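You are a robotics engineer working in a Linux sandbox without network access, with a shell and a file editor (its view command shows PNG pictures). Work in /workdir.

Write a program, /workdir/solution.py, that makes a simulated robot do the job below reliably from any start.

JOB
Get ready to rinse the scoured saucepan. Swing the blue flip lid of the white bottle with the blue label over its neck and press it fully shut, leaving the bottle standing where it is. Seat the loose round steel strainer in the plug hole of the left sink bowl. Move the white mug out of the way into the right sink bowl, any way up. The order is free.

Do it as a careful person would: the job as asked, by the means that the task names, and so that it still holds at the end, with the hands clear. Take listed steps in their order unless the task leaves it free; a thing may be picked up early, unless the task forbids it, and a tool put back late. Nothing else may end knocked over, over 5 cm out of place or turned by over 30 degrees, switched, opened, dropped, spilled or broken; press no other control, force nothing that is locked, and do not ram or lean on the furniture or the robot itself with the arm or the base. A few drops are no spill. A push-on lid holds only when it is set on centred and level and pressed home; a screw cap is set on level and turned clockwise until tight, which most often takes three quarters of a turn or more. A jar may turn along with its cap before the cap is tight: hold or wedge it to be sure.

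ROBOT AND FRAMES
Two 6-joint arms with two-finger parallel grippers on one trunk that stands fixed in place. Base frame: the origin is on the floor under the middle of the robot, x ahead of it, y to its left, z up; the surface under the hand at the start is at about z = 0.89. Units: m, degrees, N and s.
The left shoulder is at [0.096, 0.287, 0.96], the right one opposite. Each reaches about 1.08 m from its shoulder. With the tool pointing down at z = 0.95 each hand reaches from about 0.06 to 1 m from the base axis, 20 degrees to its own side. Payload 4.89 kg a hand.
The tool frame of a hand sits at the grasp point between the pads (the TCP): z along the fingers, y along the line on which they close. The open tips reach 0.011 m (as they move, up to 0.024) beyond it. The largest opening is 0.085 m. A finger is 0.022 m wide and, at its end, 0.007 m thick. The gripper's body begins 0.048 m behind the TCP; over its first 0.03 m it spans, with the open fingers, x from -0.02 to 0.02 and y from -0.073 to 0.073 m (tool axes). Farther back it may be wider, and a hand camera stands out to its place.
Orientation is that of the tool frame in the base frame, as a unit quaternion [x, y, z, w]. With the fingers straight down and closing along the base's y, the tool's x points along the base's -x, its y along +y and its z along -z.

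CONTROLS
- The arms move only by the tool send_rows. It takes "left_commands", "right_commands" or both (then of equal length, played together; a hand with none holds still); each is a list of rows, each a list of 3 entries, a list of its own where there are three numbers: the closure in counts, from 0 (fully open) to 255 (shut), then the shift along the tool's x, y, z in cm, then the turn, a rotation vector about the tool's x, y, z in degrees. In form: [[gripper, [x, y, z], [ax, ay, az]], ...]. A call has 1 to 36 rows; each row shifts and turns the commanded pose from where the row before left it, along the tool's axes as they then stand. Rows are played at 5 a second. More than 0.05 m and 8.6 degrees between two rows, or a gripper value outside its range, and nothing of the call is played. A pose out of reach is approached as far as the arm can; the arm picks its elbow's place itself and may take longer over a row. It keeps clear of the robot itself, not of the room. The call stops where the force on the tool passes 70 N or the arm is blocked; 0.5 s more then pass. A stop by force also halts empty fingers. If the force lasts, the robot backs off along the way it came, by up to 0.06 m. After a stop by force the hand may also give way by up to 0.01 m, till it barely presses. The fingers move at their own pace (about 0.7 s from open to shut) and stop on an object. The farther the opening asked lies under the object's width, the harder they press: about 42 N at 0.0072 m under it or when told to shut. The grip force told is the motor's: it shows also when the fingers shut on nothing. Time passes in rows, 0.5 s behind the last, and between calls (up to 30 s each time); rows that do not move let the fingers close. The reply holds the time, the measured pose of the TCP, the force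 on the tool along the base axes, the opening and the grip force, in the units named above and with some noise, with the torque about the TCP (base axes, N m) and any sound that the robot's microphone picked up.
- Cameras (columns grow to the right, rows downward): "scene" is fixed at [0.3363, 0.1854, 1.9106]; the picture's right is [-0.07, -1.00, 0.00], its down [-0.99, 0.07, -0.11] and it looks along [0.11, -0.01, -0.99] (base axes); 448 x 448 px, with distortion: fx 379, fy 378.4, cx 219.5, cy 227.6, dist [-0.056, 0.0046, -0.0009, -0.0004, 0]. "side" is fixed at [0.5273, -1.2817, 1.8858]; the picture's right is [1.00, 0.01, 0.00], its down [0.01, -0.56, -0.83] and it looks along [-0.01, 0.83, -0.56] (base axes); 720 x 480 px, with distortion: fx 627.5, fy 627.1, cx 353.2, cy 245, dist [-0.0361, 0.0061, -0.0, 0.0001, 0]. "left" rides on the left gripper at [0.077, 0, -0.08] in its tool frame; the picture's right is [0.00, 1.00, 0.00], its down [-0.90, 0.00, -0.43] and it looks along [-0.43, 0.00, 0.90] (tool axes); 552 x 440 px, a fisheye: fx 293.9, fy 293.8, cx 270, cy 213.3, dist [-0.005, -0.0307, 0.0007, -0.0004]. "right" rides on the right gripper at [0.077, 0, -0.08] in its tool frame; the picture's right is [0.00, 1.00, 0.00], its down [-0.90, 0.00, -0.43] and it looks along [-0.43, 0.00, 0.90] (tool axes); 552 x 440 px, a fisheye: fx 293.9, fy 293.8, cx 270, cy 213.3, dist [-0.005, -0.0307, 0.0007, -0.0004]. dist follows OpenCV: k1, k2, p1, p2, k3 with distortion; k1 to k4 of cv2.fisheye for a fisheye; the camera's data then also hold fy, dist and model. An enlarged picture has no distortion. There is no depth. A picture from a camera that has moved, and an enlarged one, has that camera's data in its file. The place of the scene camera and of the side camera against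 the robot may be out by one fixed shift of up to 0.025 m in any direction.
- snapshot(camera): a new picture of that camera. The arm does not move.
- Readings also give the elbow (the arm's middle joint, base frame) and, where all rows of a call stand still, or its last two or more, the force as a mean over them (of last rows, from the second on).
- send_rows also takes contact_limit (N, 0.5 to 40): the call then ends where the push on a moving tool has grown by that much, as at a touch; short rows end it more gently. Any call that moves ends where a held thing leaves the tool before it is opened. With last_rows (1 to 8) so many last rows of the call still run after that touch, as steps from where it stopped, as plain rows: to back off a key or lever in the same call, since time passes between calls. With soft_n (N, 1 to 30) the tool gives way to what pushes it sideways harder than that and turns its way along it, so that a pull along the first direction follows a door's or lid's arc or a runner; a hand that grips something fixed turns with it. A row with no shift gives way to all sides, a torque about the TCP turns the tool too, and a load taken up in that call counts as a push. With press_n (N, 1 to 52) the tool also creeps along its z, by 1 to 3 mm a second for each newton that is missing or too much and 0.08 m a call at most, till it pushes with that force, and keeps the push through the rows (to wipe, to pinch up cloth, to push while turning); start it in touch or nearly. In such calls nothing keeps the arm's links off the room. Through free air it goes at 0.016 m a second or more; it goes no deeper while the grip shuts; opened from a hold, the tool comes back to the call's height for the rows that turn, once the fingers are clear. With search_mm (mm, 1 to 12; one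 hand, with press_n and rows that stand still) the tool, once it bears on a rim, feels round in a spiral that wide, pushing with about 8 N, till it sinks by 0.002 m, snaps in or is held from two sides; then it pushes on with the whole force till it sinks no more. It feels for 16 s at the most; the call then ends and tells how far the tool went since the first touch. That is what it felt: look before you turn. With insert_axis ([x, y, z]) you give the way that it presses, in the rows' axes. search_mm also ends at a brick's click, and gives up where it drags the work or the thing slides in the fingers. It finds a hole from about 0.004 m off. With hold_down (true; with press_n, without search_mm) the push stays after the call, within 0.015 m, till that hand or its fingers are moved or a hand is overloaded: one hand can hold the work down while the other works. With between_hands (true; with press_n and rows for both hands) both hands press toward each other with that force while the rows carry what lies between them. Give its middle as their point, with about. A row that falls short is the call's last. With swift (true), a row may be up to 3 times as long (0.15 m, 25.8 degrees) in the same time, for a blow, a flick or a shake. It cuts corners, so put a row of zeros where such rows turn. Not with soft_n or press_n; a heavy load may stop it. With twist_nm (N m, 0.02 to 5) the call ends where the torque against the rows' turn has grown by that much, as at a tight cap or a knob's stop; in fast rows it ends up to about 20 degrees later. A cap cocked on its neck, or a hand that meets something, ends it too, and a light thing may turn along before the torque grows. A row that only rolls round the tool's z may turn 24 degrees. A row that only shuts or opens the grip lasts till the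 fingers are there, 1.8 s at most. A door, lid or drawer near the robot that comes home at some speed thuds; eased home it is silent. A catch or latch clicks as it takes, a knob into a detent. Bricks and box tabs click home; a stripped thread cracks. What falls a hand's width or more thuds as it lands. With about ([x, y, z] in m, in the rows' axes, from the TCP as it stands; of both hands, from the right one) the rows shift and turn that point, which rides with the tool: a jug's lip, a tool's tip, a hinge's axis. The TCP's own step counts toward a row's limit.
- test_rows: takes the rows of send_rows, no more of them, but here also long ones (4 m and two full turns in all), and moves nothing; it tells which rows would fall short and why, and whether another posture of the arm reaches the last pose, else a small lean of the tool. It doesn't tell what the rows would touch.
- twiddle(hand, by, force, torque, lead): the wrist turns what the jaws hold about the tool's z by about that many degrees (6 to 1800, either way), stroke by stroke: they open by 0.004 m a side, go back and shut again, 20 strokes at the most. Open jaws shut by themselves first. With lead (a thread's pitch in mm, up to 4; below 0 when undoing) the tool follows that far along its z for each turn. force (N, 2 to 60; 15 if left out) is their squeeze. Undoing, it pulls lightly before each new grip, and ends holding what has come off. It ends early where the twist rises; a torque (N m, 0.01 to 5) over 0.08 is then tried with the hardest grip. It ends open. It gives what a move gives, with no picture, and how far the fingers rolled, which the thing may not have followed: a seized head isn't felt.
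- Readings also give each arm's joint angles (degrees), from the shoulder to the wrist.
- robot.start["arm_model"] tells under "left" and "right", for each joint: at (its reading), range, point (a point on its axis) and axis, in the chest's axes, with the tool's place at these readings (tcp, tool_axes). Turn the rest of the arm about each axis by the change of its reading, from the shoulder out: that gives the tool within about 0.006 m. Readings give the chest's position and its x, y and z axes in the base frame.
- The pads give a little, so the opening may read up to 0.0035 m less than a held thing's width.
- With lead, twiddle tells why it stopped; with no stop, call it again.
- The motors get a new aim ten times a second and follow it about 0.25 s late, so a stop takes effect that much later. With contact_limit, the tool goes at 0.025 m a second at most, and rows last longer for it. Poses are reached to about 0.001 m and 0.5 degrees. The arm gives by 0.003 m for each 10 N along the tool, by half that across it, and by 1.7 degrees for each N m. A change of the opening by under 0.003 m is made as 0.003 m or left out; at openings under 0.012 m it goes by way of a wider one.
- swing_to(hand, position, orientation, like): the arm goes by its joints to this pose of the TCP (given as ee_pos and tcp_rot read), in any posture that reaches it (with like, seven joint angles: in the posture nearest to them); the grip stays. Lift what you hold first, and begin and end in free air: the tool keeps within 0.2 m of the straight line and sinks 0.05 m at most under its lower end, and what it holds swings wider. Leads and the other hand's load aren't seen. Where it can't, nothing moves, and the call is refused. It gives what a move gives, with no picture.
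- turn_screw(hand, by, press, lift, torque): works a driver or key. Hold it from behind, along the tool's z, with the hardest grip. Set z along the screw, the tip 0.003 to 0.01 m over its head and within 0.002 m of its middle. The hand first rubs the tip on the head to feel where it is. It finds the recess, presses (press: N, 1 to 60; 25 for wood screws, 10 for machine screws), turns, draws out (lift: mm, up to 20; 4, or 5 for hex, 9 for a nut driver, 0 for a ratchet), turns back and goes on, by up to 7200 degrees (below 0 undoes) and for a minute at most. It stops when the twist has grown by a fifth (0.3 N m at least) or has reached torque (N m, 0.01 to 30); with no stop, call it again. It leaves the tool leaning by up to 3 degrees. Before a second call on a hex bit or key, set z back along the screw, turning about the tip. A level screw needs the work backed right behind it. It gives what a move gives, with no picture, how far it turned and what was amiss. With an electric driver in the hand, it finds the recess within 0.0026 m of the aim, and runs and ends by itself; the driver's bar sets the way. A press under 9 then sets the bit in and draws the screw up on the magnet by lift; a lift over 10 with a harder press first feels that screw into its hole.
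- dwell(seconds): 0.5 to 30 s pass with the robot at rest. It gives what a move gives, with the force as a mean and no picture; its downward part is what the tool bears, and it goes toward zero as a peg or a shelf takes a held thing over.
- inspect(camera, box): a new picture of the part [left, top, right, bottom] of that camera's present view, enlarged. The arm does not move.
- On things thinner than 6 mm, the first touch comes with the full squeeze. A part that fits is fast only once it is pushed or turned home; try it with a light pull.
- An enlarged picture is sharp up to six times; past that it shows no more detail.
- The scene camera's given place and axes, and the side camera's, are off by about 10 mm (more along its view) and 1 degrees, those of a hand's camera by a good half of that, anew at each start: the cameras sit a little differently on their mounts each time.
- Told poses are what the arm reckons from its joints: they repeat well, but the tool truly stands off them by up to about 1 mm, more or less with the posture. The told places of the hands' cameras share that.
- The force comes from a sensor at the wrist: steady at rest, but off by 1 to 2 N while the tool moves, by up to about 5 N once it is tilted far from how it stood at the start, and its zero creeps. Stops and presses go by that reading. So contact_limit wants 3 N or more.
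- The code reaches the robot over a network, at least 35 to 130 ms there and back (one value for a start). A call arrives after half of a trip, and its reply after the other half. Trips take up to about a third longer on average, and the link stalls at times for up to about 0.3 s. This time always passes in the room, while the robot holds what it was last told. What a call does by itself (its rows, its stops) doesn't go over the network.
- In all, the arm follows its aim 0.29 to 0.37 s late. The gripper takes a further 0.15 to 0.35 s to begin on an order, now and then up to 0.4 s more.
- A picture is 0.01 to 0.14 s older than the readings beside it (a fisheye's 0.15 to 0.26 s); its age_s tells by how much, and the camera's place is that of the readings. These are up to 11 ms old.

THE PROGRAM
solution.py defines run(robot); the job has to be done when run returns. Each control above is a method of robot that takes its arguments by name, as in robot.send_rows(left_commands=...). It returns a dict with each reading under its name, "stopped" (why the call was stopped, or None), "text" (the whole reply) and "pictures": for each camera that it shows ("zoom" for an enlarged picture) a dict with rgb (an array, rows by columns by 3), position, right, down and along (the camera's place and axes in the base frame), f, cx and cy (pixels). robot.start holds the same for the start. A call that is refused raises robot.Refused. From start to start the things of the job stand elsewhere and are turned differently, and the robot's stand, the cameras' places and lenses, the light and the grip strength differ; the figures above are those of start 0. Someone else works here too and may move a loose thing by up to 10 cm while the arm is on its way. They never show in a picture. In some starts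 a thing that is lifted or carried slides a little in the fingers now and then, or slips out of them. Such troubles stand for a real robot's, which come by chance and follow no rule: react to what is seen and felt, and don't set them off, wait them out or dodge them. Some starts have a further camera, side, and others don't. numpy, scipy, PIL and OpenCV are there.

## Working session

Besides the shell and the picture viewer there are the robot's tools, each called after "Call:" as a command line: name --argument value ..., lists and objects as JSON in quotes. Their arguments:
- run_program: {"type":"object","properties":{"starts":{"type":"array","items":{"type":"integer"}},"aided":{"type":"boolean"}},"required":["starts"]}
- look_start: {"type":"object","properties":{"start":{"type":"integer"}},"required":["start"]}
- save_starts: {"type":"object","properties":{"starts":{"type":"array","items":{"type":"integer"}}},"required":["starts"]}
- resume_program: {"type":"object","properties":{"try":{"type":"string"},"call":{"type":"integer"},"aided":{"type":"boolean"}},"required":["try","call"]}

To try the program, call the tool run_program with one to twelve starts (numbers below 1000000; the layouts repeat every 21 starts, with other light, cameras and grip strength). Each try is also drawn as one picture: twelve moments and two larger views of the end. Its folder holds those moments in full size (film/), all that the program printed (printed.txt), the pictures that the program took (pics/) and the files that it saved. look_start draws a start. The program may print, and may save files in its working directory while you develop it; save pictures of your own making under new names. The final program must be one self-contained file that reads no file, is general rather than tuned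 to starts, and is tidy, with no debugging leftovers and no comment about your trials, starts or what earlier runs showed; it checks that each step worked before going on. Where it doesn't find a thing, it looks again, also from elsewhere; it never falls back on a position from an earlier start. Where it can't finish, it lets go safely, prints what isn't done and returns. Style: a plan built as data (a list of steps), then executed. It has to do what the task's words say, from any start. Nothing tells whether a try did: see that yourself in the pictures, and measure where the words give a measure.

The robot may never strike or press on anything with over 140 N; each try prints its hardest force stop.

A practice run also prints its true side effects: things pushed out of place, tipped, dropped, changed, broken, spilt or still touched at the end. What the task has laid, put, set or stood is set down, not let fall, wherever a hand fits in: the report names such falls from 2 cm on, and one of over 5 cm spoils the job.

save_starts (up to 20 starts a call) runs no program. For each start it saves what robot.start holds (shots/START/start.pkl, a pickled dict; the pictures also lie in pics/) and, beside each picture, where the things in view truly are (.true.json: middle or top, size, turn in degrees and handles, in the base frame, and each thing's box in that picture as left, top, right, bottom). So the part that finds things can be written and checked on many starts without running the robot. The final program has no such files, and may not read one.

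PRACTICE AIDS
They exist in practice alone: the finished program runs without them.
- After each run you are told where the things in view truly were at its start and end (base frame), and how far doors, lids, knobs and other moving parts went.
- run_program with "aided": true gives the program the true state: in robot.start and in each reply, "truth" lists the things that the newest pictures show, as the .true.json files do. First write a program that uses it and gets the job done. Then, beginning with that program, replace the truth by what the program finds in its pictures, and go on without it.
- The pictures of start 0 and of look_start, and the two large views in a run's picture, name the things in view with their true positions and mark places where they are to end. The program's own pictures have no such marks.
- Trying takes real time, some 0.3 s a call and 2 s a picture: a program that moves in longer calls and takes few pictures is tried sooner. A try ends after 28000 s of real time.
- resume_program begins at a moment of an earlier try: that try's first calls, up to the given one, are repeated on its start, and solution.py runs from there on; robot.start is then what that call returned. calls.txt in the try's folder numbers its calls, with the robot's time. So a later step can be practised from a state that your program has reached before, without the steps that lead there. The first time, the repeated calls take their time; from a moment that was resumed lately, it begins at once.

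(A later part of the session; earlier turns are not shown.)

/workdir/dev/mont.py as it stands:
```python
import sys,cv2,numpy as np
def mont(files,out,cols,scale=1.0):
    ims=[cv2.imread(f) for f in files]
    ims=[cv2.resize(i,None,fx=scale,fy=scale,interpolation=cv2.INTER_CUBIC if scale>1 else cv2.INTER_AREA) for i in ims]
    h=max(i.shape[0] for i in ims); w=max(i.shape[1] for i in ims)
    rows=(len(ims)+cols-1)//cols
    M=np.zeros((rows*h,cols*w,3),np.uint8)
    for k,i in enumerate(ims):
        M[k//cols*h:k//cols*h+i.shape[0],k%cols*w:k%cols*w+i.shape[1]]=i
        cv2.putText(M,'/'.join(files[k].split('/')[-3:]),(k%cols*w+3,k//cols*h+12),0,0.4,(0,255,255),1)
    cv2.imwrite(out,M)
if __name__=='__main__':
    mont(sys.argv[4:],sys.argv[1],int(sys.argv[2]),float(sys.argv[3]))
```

View /workdir/dev/a.png

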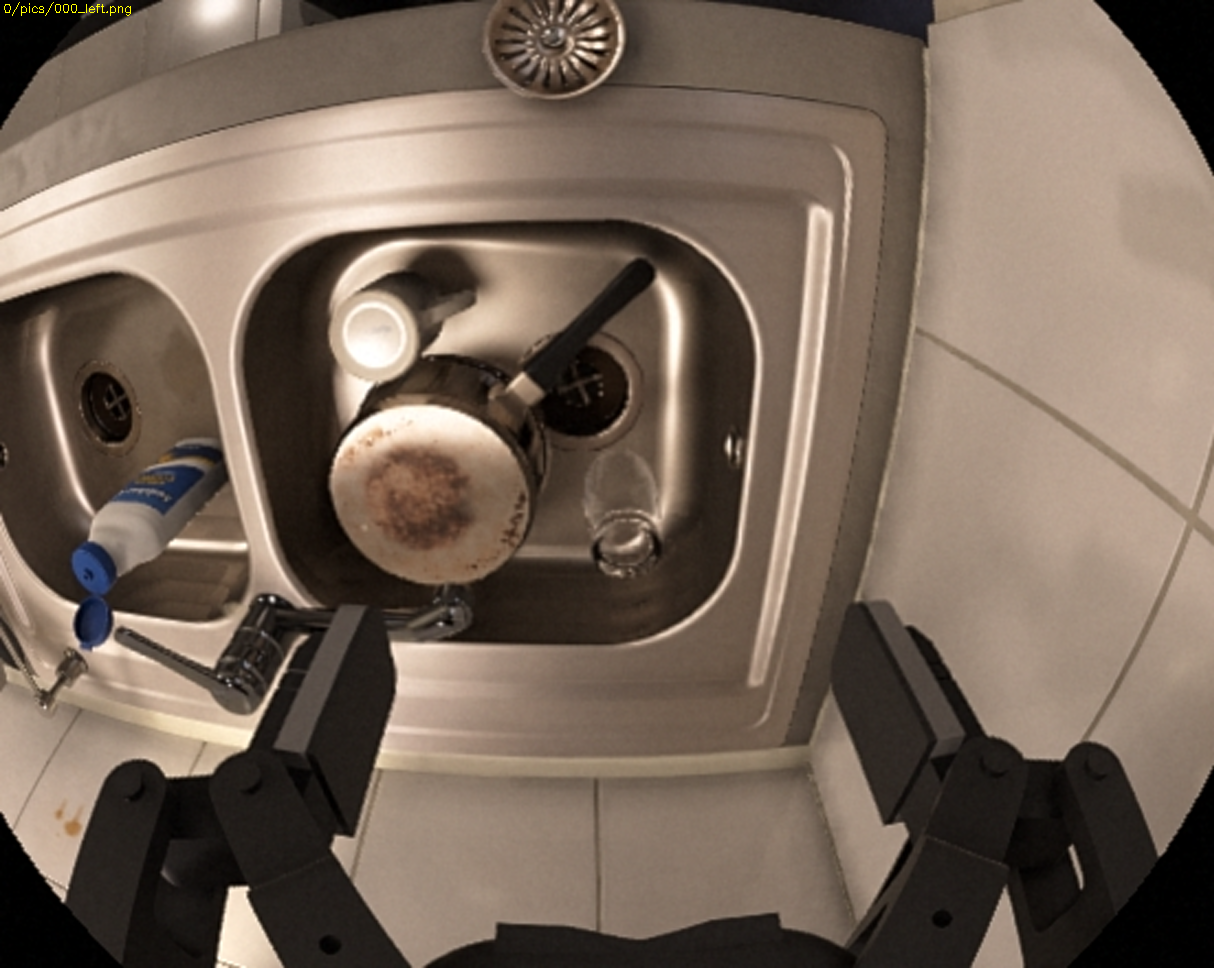

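View /workdir/dev/b.png

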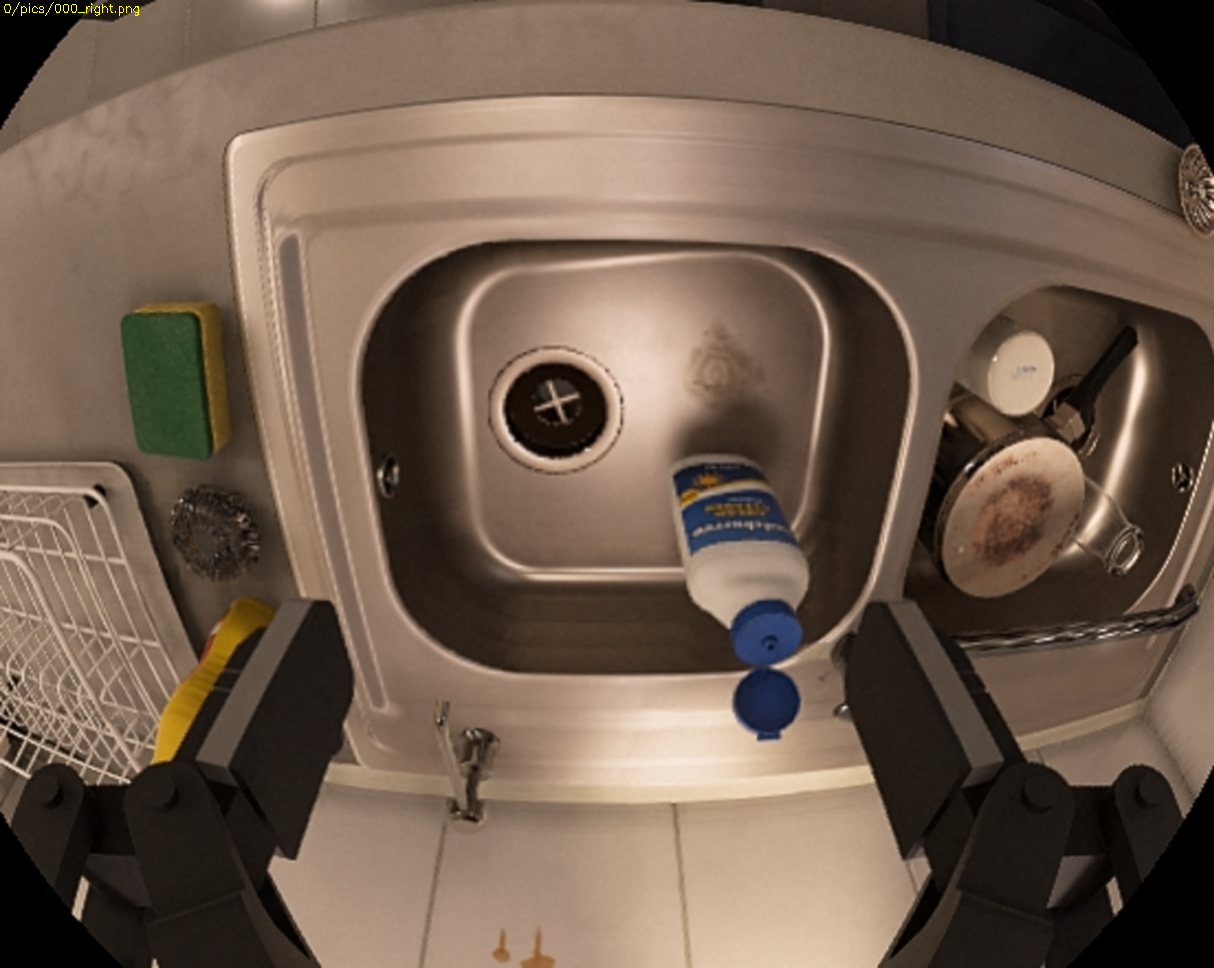

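View /workdir/dev/c.png

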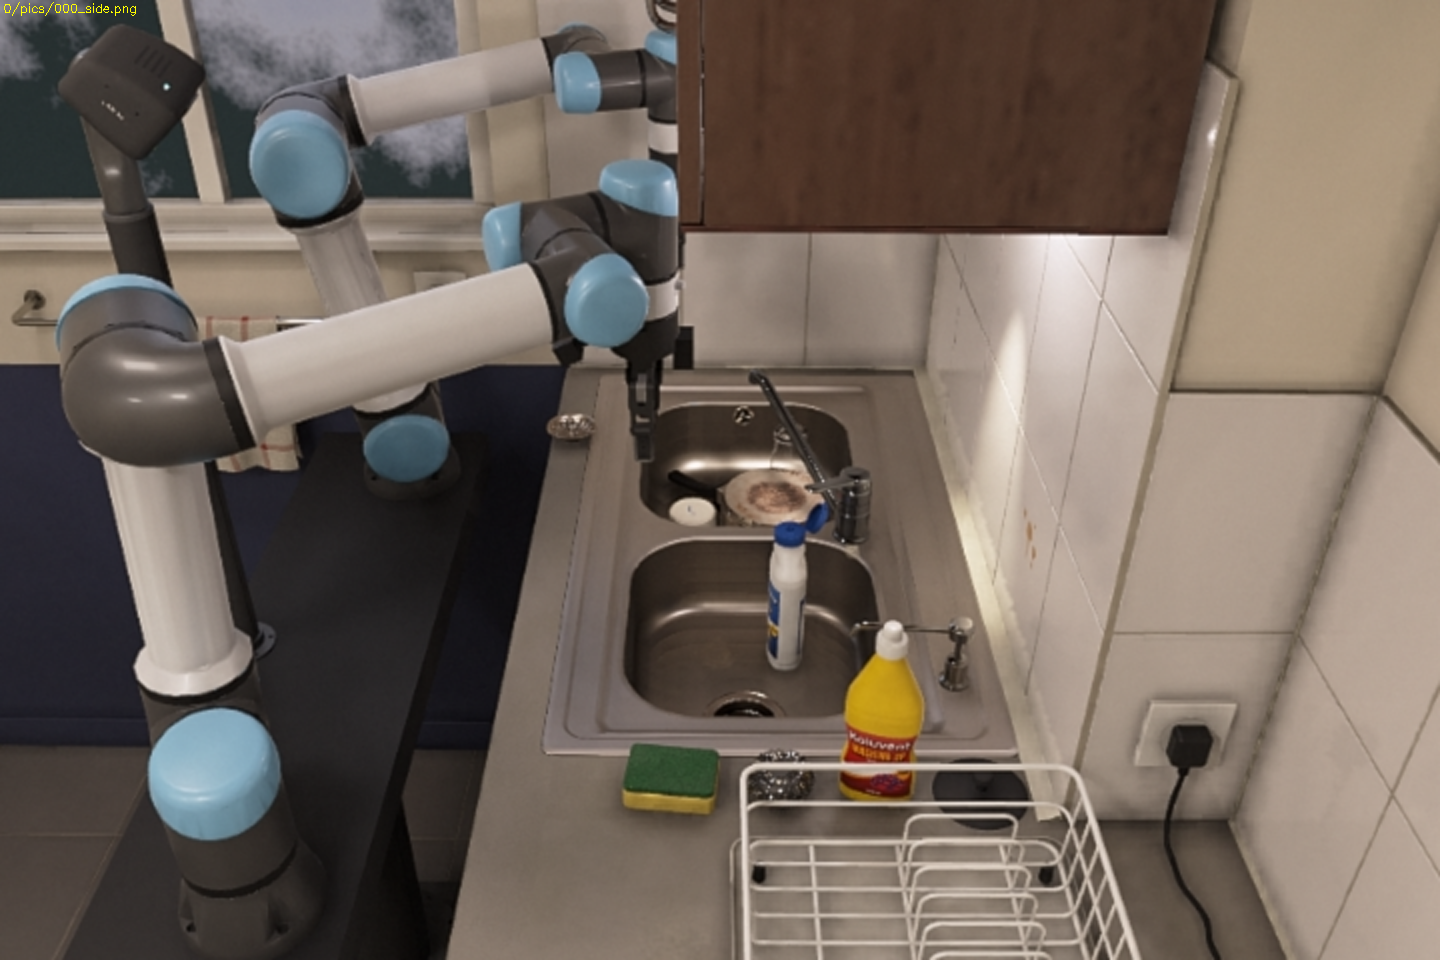

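View /workdir/dev/d.png

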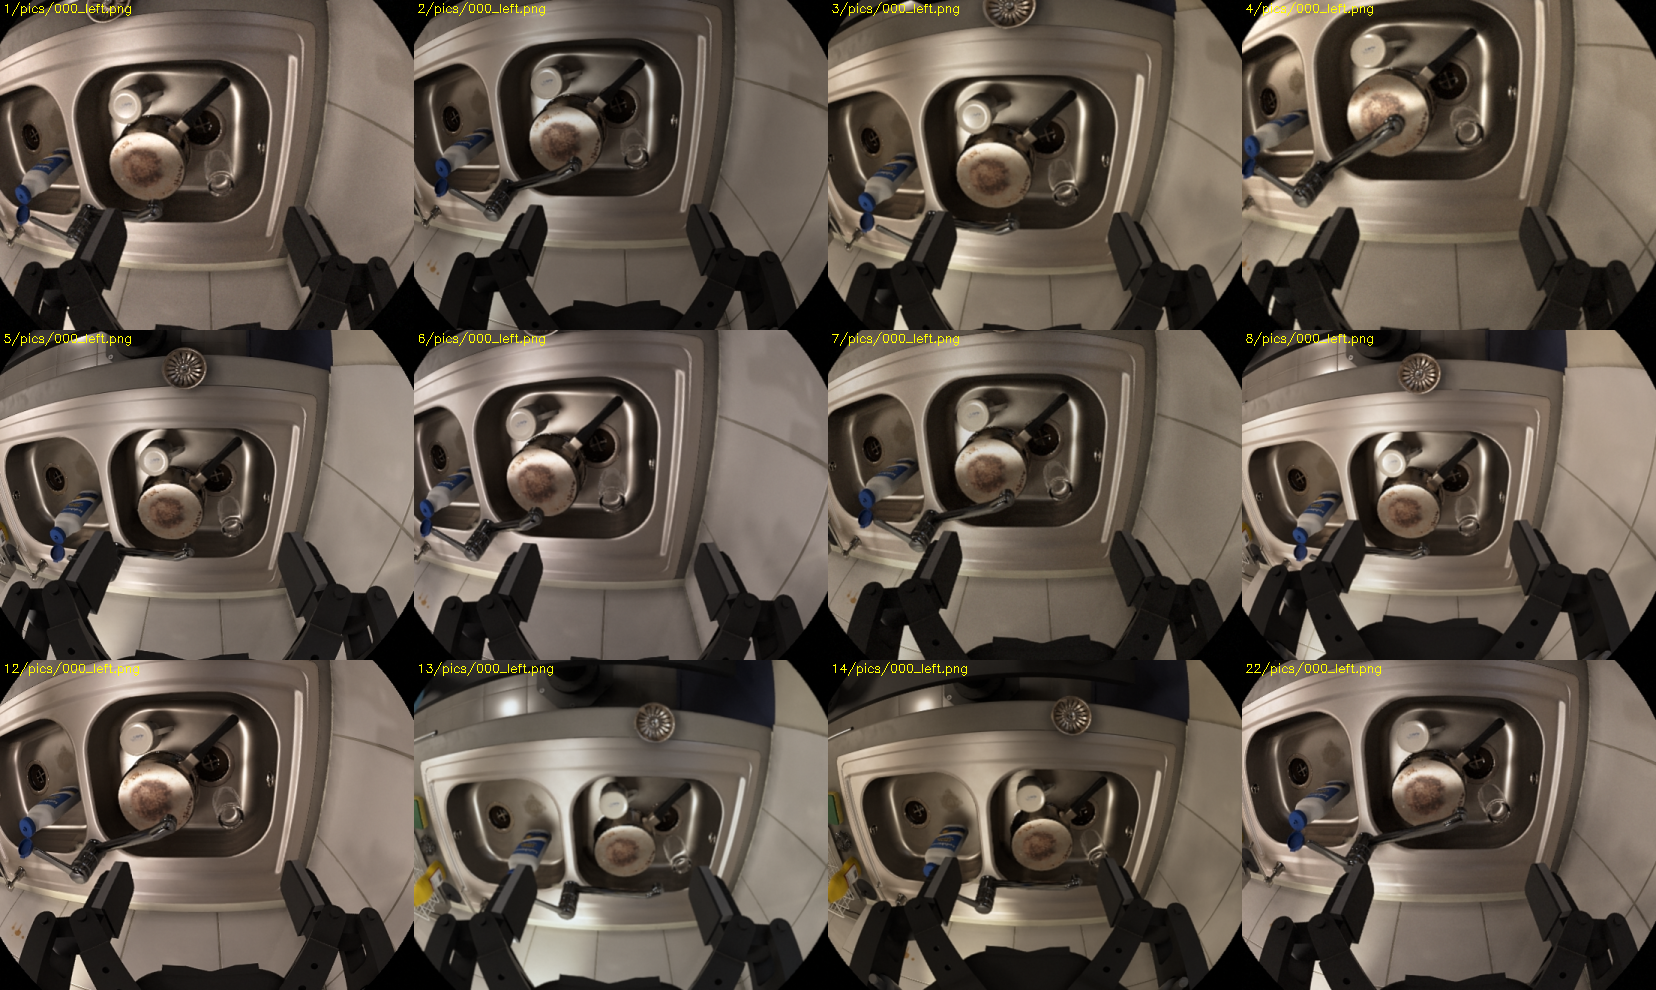

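```bash
cd /workdir; cat > dev/lib0.py <<'E'
import numpy as np, cv2, pickle
from scipy.spatial.transform import Rotation as Rot
DOWN=np.diag([-1.,1.,-1.])
def ori(yaw=0,lean=0,toward=180):
    """tool down, turned by yaw about the vertical; the wrist leans by lean toward the azimuth"""
    a=np.radians(toward)
    ax=np.array([-np.sin(a),np.cos(a),0])
    return Rot.from_rotvec(ax*np.radians(lean)).as_matrix()@Rot.from_euler('z',yaw,degrees=True).as_matrix()@DOWN
class Bot:
    def __init__(s,robot):
        s.r=robot; s.last=robot.start; s.log=[]
        s.grip={h:(0 if s.last[h+'_grip_width']>0.083 else 255) for h in('left','right')}
    def pose(s,h):
        return np.array(s.last[h+'_ee_pos']),Rot.from_quat(s.last[h+'_tcp_rot']).as_matrix()
    def rows(s,h,way,grip=None,step=0.03,turn=7):
        p,R=s.pose(h); out=[]
        if grip is not None: s.grip[h]=grip
        for q,Q in way:
            q=p if q is None else np.array(q,float); Q=R if Q is None else Q
            rv=Rot.from_matrix(R.T@Q).as_rotvec()
            n=max(1,int(np.ceil(max(np.linalg.norm(q-p)/step,np.degrees(np.linalg.norm(rv))/turn))))
            for i in range(n):
                Ri=R@Rot.from_rotvec(rv*i/n).as_matrix()
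                out.append([int(s.grip[h]),(Ri.T@(q-p)/n*100).tolist(),np.degrees(rv/n).tolist()])
            p,R=q,Q
        return out
    def send(s,h,rows,say=True,**kw):
        for i in range(0,len(rows),36):
            s.last=s.r.send_rows(**{h+'_commands':rows[i:i+36]},**kw)
            if s.last['stopped']: break
        if say: s.say(h)
        return s.last
    def say(s,h):
        L=s.last
        extra={k:v for k,v in L.items() if not k.startswith(('left','right','chest')) and k not in('text','pictures','truth','time','stopped','arm_model')}
        print(L['time'],h,L[h+'_ee_pos'],'F',L[h+'_contact_force'],'T',L[h+'_ft_torque'],'w',L[h+'_grip_width'],L[h+'_finger_force'],'stop',L['stopped'],extra)
    def go(s,h,p=None,R=None,grip=None,step=0.03,turn=7,**kw):
        return s.send(h,s.rows(h,[(p,R)],grip,step,turn),**kw)
    def jaws(s,h,g,n=2):
        s.grip[h]=g
        return s.send(h,[[int(g),[0,0,0],[0,0,0]]]*n)
    def snap(s,c,tag=''):
        r=s.r.snapshot(camera=c); return s.keep(r,c,c,tag)
    def zoom(s,c,box,tag=''):
        r=s.r.inspect(camera=c,box=[int(v) for v in box]); return s.keep(r,'zoom',c,tag)
    def zoom_at(s,c,P,half,tag=''):
        if c in('left','right'):
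            p,R=s.pose(c); pic=dict(s.r.start['pictures'][c]) if c in s.r.start['pictures'] else dict(f=293.9,fy=293.8,cx=270,cy=213.3,dist=[-0.005, -0.0307, 0.0007, -0.0004],model='fisheye')
            pic.update(position=p+R@[0.077,0,-0.08],right=R@[0,1,0],down=R@[-.903,0,-.43],along=R@[-.43,0,.903])
        else: pic=s.r.start['pictures'].get(c) or s.snap(c)
        u,v=project(pic,np.array([P]))[0]
        W,H=(552,440) if c in('left','right') else pic['rgb'].shape[1::-1]
        u=np.clip(u,half,W-half-1); v=np.clip(v,half,H-half-1)
        return s.zoom(c,[u-half,v-half,u+half,v+half],tag)
    def keep(s,r,k,c,tag):
        pic=r['pictures'][k]
        s.log.append(dict(tag=tag,cam=c,pic=pic,state={a:b for a,b in s.last.items() if a not in('pictures','text')},reply={a:b for a,b in r.items() if a not in('pictures',)}))
        return pic
    def save(s): pickle.dump(s.log,open('log.pkl','wb'))
def project(pic,P):
    d=(np.asarray(P,float)-pic['position'])@np.array([pic['right'],pic['down'],pic['along']]).T
    m=pic.get('model'); k=pic.get('dist')
    if m=='fisheye':
        r=np.hypot(d[...,0],d[...,1])+1e-12; t=np.arctan2(r,d[...,2])
        td=t*(1+k[0]*t**2+k[1]*t**4+k[2]*t**6+k[3]*t**8); x=d[...,0]/r*td; y=d[...,1]/r*td
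    else:
        x=d[...,0]/d[...,2]; y=d[...,1]/d[...,2]
        if m=='radial':
            r2=x*x+y*y; g=1+k[0]*r2+k[1]*r2**2+k[4]*r2**3
            x,y=x*g+2*k[2]*x*y+k[3]*(r2+2*x*x),y*g+k[2]*(r2+2*y*y)+2*k[3]*x*y
    return np.stack([pic['cx']+pic['f']*x,pic['cy']+pic.get('fy',pic['f'])*y],-1)
E
cat > dev/e1.py <<'E'
def run(robot):
    b=Bot(robot)
    r=b.go('left',[0.47,0.38,1.10],ori())
    print(r['text']); print(r.keys(), list(r['pictures']))
    b.snap('left','L1')
    z=b.zoom_at('left',[0.584,0.385,0.77],70,'hole'); print({k:(v if k!='rgb' else v.shape) for k,v in z.items()}); print(b.log[-1]['reply'])
    b.zoom_at('left',[0.51,0.25,0.83],70,'mug')
    b.go('left',[0.36,0.37,1.04],ori())
    b.snap('left','L2')
    b.zoom_at('left',[0.329,0.373,0.91],75,'strainer')
    b.go('left',[0.33,0.45,0.99],ori(-90,30,90))
    b.snap('left','L3')
    b.zoom_at('left',[0.329,0.373,0.91],75,'strainer side')
    b.go('left',[0.40,0.38,1.10],ori(-90))
    b.go('left',[0.54,0.38,1.11],ori(-90))
    b.snap('left','L4')
    b.zoom_at('left',[0.584,0.385,0.77],70,'hole')
    b.zoom_at('left',[0.51,0.25,0.83],70,'mug')
    b.go('left',[0.58,0.40,1.11],ori(-135))
    b.snap('left','L5')
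    b.zoom_at('left',[0.584,0.385,0.77],70,'hole')
    b.go('left',[0.42,0.38,1.10],ori())
    b.go('left',[0.45,0.36,0.96],ori())
    b.snap('left','L6')
    b.zoom_at('left',[0.584,0.385,0.77],80,'hole')
    b.go('left',[0.30,0.40,1.10],ori())
    b.go('right',[0.50,-0.03,1.08],ori())
    b.snap('right','R1')
    b.zoom_at('right',[0.65,0.02,0.98],70,'lid')
    b.go('right',[0.65,-0.10,1.06],ori(90,20,-90))
    b.snap('right','R2')
    b.zoom_at('right',[0.65,0.02,0.98],70,'lid')
    b.go('right',[0.5,-0.1,1.08],ori())
    b.go('right',[0.25,-0.15,1.08],ori())
    b.snap('scene'); b.snap('side')
    b.zoom_at('side',[0.65,0.02,0.95],60)
    b.zoom_at('side',[0.329,0.373,0.91],40)
    b.zoom_at('side',[0.30,0.40,1.18],90)
    b.save()
E
cat dev/lib0.py dev/e1.py > solution.py
```

```text
(no output)
```

Call:
run_program --starts '[0]' --aided true

```text
start 0: the program ran to its end; ended at 34 s after 36 calls; force stops 0; side effects: none; picture: runs/003_start0/film.png
truly, at the start (base frame, m): cream cleaner flip lid middle [0.673, 0.02, 0.995], turned to 120.0 degrees (shut 0.0, open 150.0); sink strainer middle [0.329, 0.373, 0.91], turned -173.0 degrees; left plug hole top [0.584, 0.385, 0.749], turned -90.0 degrees; mug middle [0.51, 0.258, 0.813], turned 102.0 degrees; right sink bowl top [0.594, -0.051, 0.773], turned -90.0 degrees; cream cleaner middle [0.64, 0.02, 0.876], turned -90.0 degrees; tap spout middle [0.691, 0.194, 0.954], turned to 0.0 degrees (shut 0.0, open 113.0); tap lever middle [0.721, 0.12, 0.988], turned to -0.0 degrees (shut 0.0, open 24.0); sponge middle [0.5, -0.345, 0.916]; drinking glass middle [0.665, 0.419, 0.829], turned -90.0 degrees; tap heat control middle [0.733, 0.131, 0.963], turned to 45.0 degrees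 (shut 45.0, open -45.0); saucepan middle [0.588, 0.322, 0.818], turned 134.0 degrees; soap pump middle [0.801, -0.175, 0.976], slid to -0.0 (shut 0.0, open 0.013); steel scourer middle [0.613, -0.344, 0.915]; washing-up liquid middle [0.715, -0.345, 1.012], turned -15.0 degrees
truly, at the end (base frame, m): cream cleaner flip lid middle [0.673, 0.02, 0.995], turned to 120.0 degrees (shut 0.0, open 150.0); sink strainer middle [0.329, 0.373, 0.91], turned -173.0 degrees; left plug hole top [0.584, 0.385, 0.749], turned -90.0 degrees; mug middle [0.51, 0.258, 0.813], turned 102.0 degrees; right sink bowl top [0.594, -0.051, 0.773], turned -90.0 degrees; lamp switch middle [0.1, 0.595, 1.03], turned to 8.0 degrees (shut -8.0, open 8.0); sponge middle [0.5, -0.345, 0.916]; saucepan middle [0.588, 0.322, 0.818], turned 134.0 degrees; steel scourer middle [0.613, -0.344, 0.915]; drinking glass middle [0.665, 0.419, 0.829], turned -90.0 degrees
truly, parts that move: cream cleaner flip lid turns from 0 (shut) to 150 (open) degrees: 120 at the start, 120 to 120 on the way, 120 at the end; tap spout turns from 0 (shut) to 113 (open) degrees: 0 at the start, 0 to 0 on the way, 0 at the end; tap lever turns from 0 (shut) to 24 (open) degrees: -0 at the start, -0 to -0 on the way, -0 at the end; tap heat control turns from 45 (shut) to -45 (open) degrees: 45 at the start, 45 to 45 on the way, 45 at the end; soap pump slides from 0 (shut) to 13 (open) mm: -0 at the start, -0 to -0 on the way, -0 at the end; lamp switch turns from -8 (shut) to 8 (open) degrees: 8 at the start, 8 to 8 on the way, 8 at the end
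8, 0.914], [0.621, -0.316, 0.914], [0.585, -0.34, 0.917], [0.609, -0.374, 0.919]], 'top_z': 0.931}, {'name': 'washing-up liquid', 'centre': [0.715, -0.345, 1.012], 'size': [0.078, 0.05, 0.225], 'yaw': -15.0, 'tilt': 0, 'foot_top_z': [0.9, 1.125]}]}
3.4 left [0.3601, 0.37, 1.04] F [-0.4, -0.2, 1.0] T [0.04, -0.05, 0.01] w 0.0851 0.1 stop None {}
7.8 left [0.3317, 0.4276, 0.9958] F [-0.6, 2.5, -0.1] T [-0.33, -0.06, 0.02] w 0.0851 0.0 stop stopped in row 14 (left hand): the arm was blocked; the commanded pose is now the measured one {'the left wrist leant on something, up to 77 N': '', 'hardest press of base, trunk or arm so far': '75 N', 'stops so far': 1, 'stopped in row 14 (left hand)': 'the arm was blocked; the commanded pose is now the measured one'}
9.8 left [0.4001, 0.3801, 1.1002] F [-0.6, -0.3, 0.5] T [0.04, -0.07, 0.0] w 0.0851 0.1 stop None {'hardest press of base, trunk or arm so far': '75 N', 'stops so far': 1}
11.5 left [0.54, 0.3799, 1.1099] F [-1.1, 0.3, -0.1] T [-0.04, -0.17, 0.01] w 0.0851 0.0 stop None {'hardest press of base, trunk or arm so far': '75 N', 'stops so far': 1}
13.8 left [0.5805, 0.4008, 1.1103] F [-0.1, -0.3, 0.1] T [0.03, -0.02, 0.01] w 0.0851 0.1 stop None {'hardest press of base, trunk or arm so far': '75 N', 'stops so far': 1}
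18.7 left [0.4194, 0.3796, 1.0993] F [-0.2, 0.0, 0.3] T [0.01, -0.03, 0.01] w 0.0851 0.0 stop None {'hardest press of base, trunk or arm so far': '75 N', 'stops so far': 1}
20.4 left [0.4501, 0.3605, 0.9598] F [-0.1, -0.3, 0.6] T [0.06, -0.01, 0.01] w 0.0851 0.0 stop None {'hardest press of base, trunk or arm so far': '75 N', 'stops so far': 1}
22.7 left [0.3008, 0.3981, 1.0998] F [-0.9, 0.3, 0.3] T [-0.04, -0.12, 0.01] w 0.0851 0.2 stop None {'hardest press of base, trunk or arm so far': '75 N', 'stops so far': 1}
24.2 right [0.4999, -0.0301, 1.0795] F [0.2, 0.2, 0.2] T [-0.02, 0.02, 0.01] w 0.0851 0.1 stop None {'hardest press of base, trunk or arm so far': '75 N', 'stops so far': 1}
27.8 right [0.651, -0.1003, 1.0599] F [-0.2, 1.1, -1.0] T [-0.12, -0.03, -0.04] w 0.0851 0.2 stop None {'hardest press of base, trunk or arm so far': '75 N', 'stops so far': 1}
31.5 right [0.4995, -0.0999, 1.08] F [0.4, 0.0, -0.6] T [0.0, 0.07, 0.0] w 0.0851 0.2 stop None {'hardest press of base, trunk or arm so far': '75 N', 'stops so far': 1}
34.0 right [0.2504, -0.151, 1.0795] F [0.4, 0.3, -0.2] T [-0.02, 0.06, -0.01] w 0.0851 0.1 stop None {'hardest press of base, trunk or arm so far': '75 N', 'stops so far': 1}
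```

```bash
cd /workdir; ls runs/003_start0 runs/003_start0/*/; cut -c1-900 runs/003_start0/printed.txt | head -40; cat runs/003_start0/calls.txt | cut -c1-200
```

```text
runs/003_start0:
calls.txt
film
film.png
log.pkl
pics
printed.txt
solution.py

runs/003_start0/film/:
00_0s.png
01_8s.png
02_8s.png
03_14s.png
04_20s.png
05_20s.png
06_28s.png
07_28s.png
08_34s.png
09_34s.png
10_34s.png
11_34s.png

runs/003_start0/pics/:
000_left.json
000_left.png
000_right.json
000_right.png
000_scene.json
000_scene.png
000_side.json
000_side.png
002_left.json
002_left.png
003_zoom.json
003_zoom.png
004_zoom.json
004_zoom.png
006_left.json
006_left.png
007_zoom.json
007_zoom.png
010_left.json
010_left.png
011_zoom.json
011_zoom.png
014_left.json
014_left.png
015_zoom.json
015_zoom.png
016_zoom.json
016_zoom.png
019_left.json
019_left.png
020_zoom.json
020_zoom.png
024_left.json
024_left.png
025_zoom.json
025_zoom.png
028_right.json
028_right.png
029_zoom.json
029_zoom.png
032_right.json
032_right.png
033_zoom.json
033_zoom.png
037_scene.json
037_scene.png
038_side.json
038_side.png
039_zoom.json
039_zoom.png
040_zoom.json
040_zoom.png
041_zoom.json
041_zoom.png
1.5 left [0.4697, 0.3804, 1.0999] F [-0.4, 0.0, 1.2] T [0.02, -0.06, 0.02] w 0.0851 0.0 stop None {}
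time: 1.5
left_ee_pos: [0.4697, 0.3804, 1.0999]
left_tcp_rot: [0.0, 1.0, 0.0, 0.0]
left_contact_force: [-0.4, 0.0, 1.2]
left_ft_torque: [0.02, -0.06, 0.02]
left_grip_width: 0.0851
left_finger_force: 0.0
left_joint angles: [-13.5, -13.8, 0.0, 108.3, 94.5, 90.0, -13.5]
left_elbow: [-0.0371, 0.3899, 1.3728]
right_ee_pos: [0.4675, -0.0777, 1.1819]
right_tcp_rot: [0.0, 1.0, 0.0, -0.001]
right_contact_force: [-0.1, 0.1, -0.4]
right_ft_torque: [-0.02, -0.02, 0.01]
right_grip_width: 0.0851
right_finger_force: 0.1
right_joint angles: [25.4, 3.4, 0.0, 80.8, 84.1, 90.0, 25.4]
right_elbow: [0.0797, -0.4031, 1.3839]
left joints allow a turn about the tool's z of: [160.0, -180.0]
chest position: [-0.0001, 0.0001, 0.9599]
chest axes: [[1.0, 0.0, 0.0], [0.0, 1.0, 0.0], [0.0, 0.0, 1.0]]
dict_keys(['stopped', 'text', 'time', 'left_ee_pos', 'left_tcp_rot', 'left_contact_force', 'left_ft_torque', 'left_grip_width', 'left_finger_force', 'left_joint angles', 'left_elbow', 'right_ee_pos', 'right_tcp_rot', 'right_contact_force', 'right_ft_torque', 'right_grip_width', 'right_finger_force', 'right_joint angles', 'right_elbow', "left joints allow a turn about the tool's z of", 'chest position', 'chest axes', 'truth', 'pictures']) []
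{'position': array([0.393 , 0.3809, 1.1797]), 'right': array([ 1.7e-03,  1.0e+00, -1.0e-04]), 'down': array([ 0.9027, -0.0015,  0.4303]), 'along': array([ 4.303e-01, -7.000e-04, -9.027e-01]), 'f': 1111.3, 'cx': 267.7, 'cy': 285.2, 'age_s': 0.247, 'rgb': (552, 552, 3)}
{'stopped': None, 'text': '3.78 times; it has an f, cx and cy of its own', '3.78 times; it has an f, cx and cy of its own': '', 'truth': [{'name': 'cream cleaner flip lid', 'centre': [0.673, 0.02, 0.995], 'handles': [[0.681, 0.02, 1.016]], 'moves': 'turns', 'axis': [0.0, 1.0, 0.0], 'pivot': [0.66, 0.02, 0.98], 'now': 120.0, 'shut_open': [0.0, 150.0]}, {'name': 'sink strainer', 'centre': [0.329, 0.373, 0.91], 'size': [0.073, 0.074, 0.02], 'yaw': -173.0, 'tilt': 0, 'foot_top_z': [0.9, 0.919], 'handles': [[0.328, 0.373, 0.916]]}, {'name': 'left plug hole', 'top': [0.584, 0.385, 0.749], 'size': [0.078, 0.078], 'yaw': -90.0}, {'name': 'mug', 'centre': [0.51, 0.258, 0.813], 'size': [0.104, 0.069, 0.081], 'yaw': 102.0, 'tilt': 180, 'foot_top_z': [0.773, 0.854], 'handles': [[0.5, 0.302, 0.799]]}, {'name': 'right sink bowl', 'top': [0.594, -0.051, 0.773], 'size': [0.27, 0.25], 'yaw': -90.0}, {'na
3.4 left [0.3601, 0.37, 1.04] F [-0.4, -0.2, 1.0] T [0.04, -0.05, 0.01] w 0.0851 0.1 stop None {}
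7.8 left [0.3317, 0.4276, 0.9958] F [-0.6, 2.5, -0.1] T [-0.33, -0.06, 0.02] w 0.0851 0.0 stop stopped in row 14 (left hand): the arm was blocked; the commanded pose is now the measured one {'the left wrist leant on something, up to 77 N': '', 'hardest press of base, trunk or arm so far': '75 N', 'stops so far': 1, 'stopped in row 14 (left hand)': 'the arm was blocked; the commanded pose is now the measured one'}
9.8 left [0.4001, 0.3801, 1.1002] F [-0.6, -0.3, 0.5] T [0.04, -0.07, 0.0] w 0.0851 0.1 stop None {'hardest press of base, trunk or arm so far': '75 N', 'stops so far': 1}
11.5 left [0.54, 0.3799, 1.1099] F [-1.1, 0.3, -0.1] T [-0.04, -0.17, 0.01] w 0.0851 0.0 stop None {'hardest press of base, trunk or arm so far': '75 N', 'stops so far': 1}
13.8 left [0.5805, 0.4008, 1.1103] F [-0.1, -0.3, 0.1] T [0.03, -0.02, 0.01] w 0.0851 0.1 stop None {'hardest press of base, trunk or arm so far': '75 N', 'stops so far': 1}
18.7 left [0.4194, 0.3796, 1.0993] F [-0.2, 0.0, 0.3] T [0.01, -0.03, 0.01] w 0.0851 0.0 stop None {'hardest press of base, trunk or arm so far': '75 N', 'stops so far': 1}
20.4 left [0.4501, 0.3605, 0.9598] F [-0.1, -0.3, 0.6] T [0.06, -0.01, 0.01] w 0.0851 0.0 stop None {'hardest press of base, trunk or arm so far': '75 N', 'stops so far': 1}
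22.7 left [0.3008, 0.3981, 1.0998] F [-0.9, 0.3, 0.3] T [-0.04, -0.12, 0.01] w 0.0851 0.2 stop None {'hardest press of base, trunk or arm so far': '75 N', 'stops so far': 1}
24.2 right [0.4999, -0.0301, 1.0795] F [0.2, 0.2, 0.2] T [-0.02, 0.02, 0.01] w 0.0851 0.1 stop None {'hardest press of base, trunk or arm so far': '75 N', 'stops so far': 1}
27.8 right [0.651, -0.1003, 1.0599] F [-0.2, 1.1, -1.0] T [-0.12, -0.03, -0.04] w 0.0851 0.2 stop None {'hardest press of base, trunk or arm so far': '75 N', 'stops so far': 1}
31.5 right [0.4995, -0.0999, 1.08] F [0.4, 0.0, -0.6] T [0.0, 0.07, 0.0] w 0.0851 0.2 stop None {'hardest press of base, trunk or arm so far': '75 N', 'stops so far': 1}
34.0 right [0.2504, -0.151, 1.0795] F [0.4, 0.3, -0.2] T [-0.02, 0.06, -0.01] w 0.0851 0.1 stop None {'hardest press of base, trunk or arm so far': '75 N', 'stops so far': 1}
1 1.5 s send_rows
2 1.6 s snapshot
3 1.6 s inspect
4 1.7 s inspect
5 3.4 s send_rows
6 3.5 s snapshot
7 3.5 s inspect
8 7.8 s send_rows
9 7.9 s snapshot
10 7.9 s inspect
11 9.8 s send_rows
12 11.5 s send_rows
13 11.6 s snapshot
14 11.6 s inspect
15 11.7 s inspect
16 13.8 s send_rows
17 13.9 s snapshot
18 14.0 s inspect
19 18.7 s send_rows
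20 20.4 s send_rows
21 20.5 s snapshot
22 20.5 s inspect
23 22.7 s send_rows
24 24.2 s send_rows
25 24.2 s snapshot
26 24.3 s inspect
27 27.8 s send_rows
28 27.9 s snapshot
29 27.9 s inspect
30 31.5 s send_rows
31 34.0 s send_rows
32 34.0 s snapshot
33 34.1 s snapshot
34 34.2 s inspect
35 34.2 s inspect
36 34.3 s inspect
```

View /workdir/runs/003_start0/film.png

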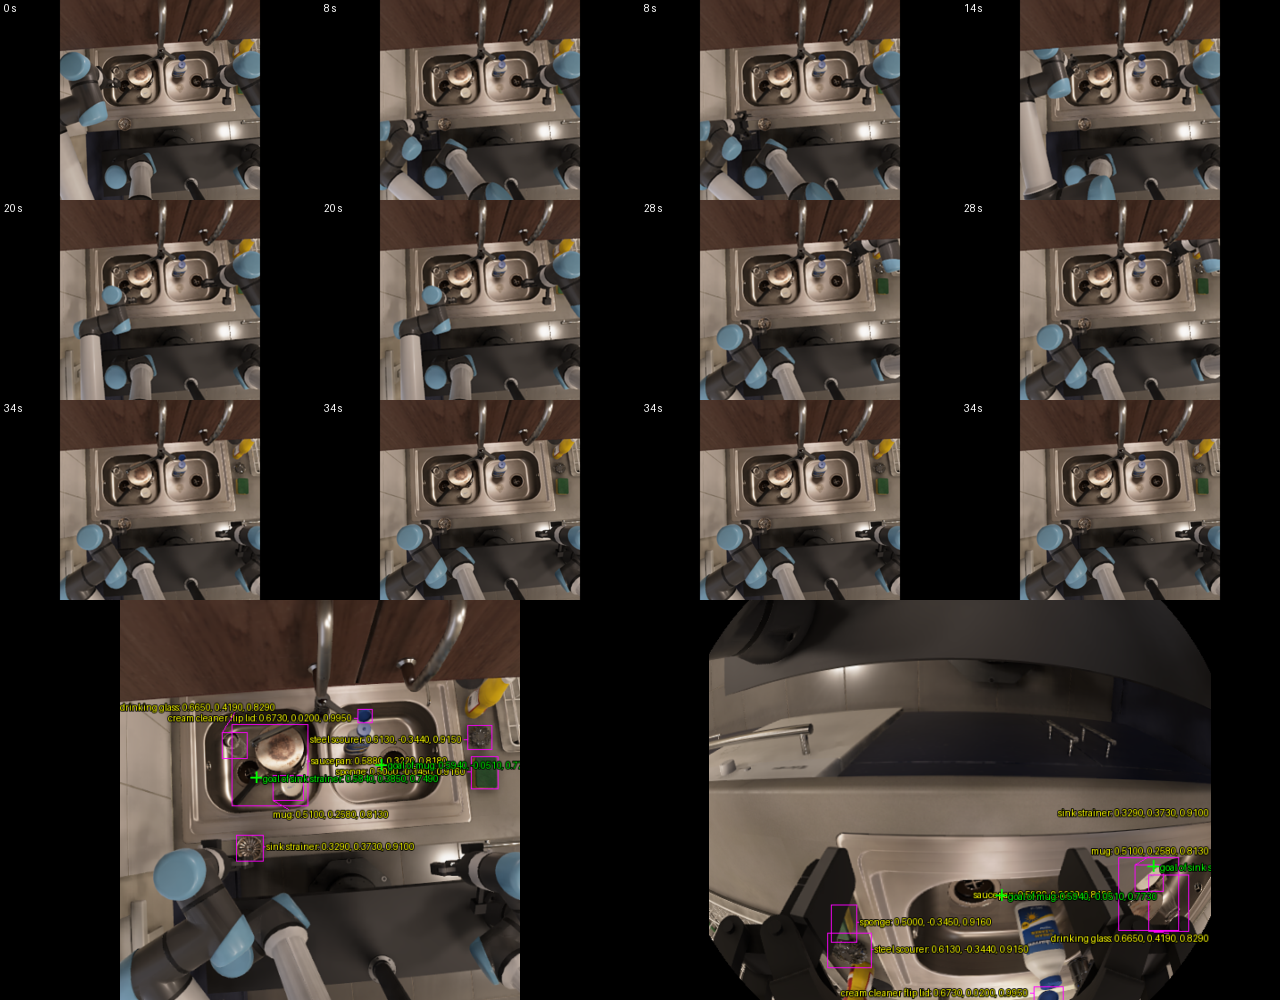

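```bash
cd /workdir; P=runs/003_start0/pics; python3 dev/mont.py dev/a.png 3 1 $P/{003,015,020,025,007,011}_zoom.png;  python3 dev/mont.py dev/b.png 3 1 $P/{004,016,029,033}_zoom.png $P/019_left.png $P/032_right.png; python3 dev/mont.py dev/c.png 3 0.75 $P/{039,040,041}_zoom.png
```

```text
(no output)
```

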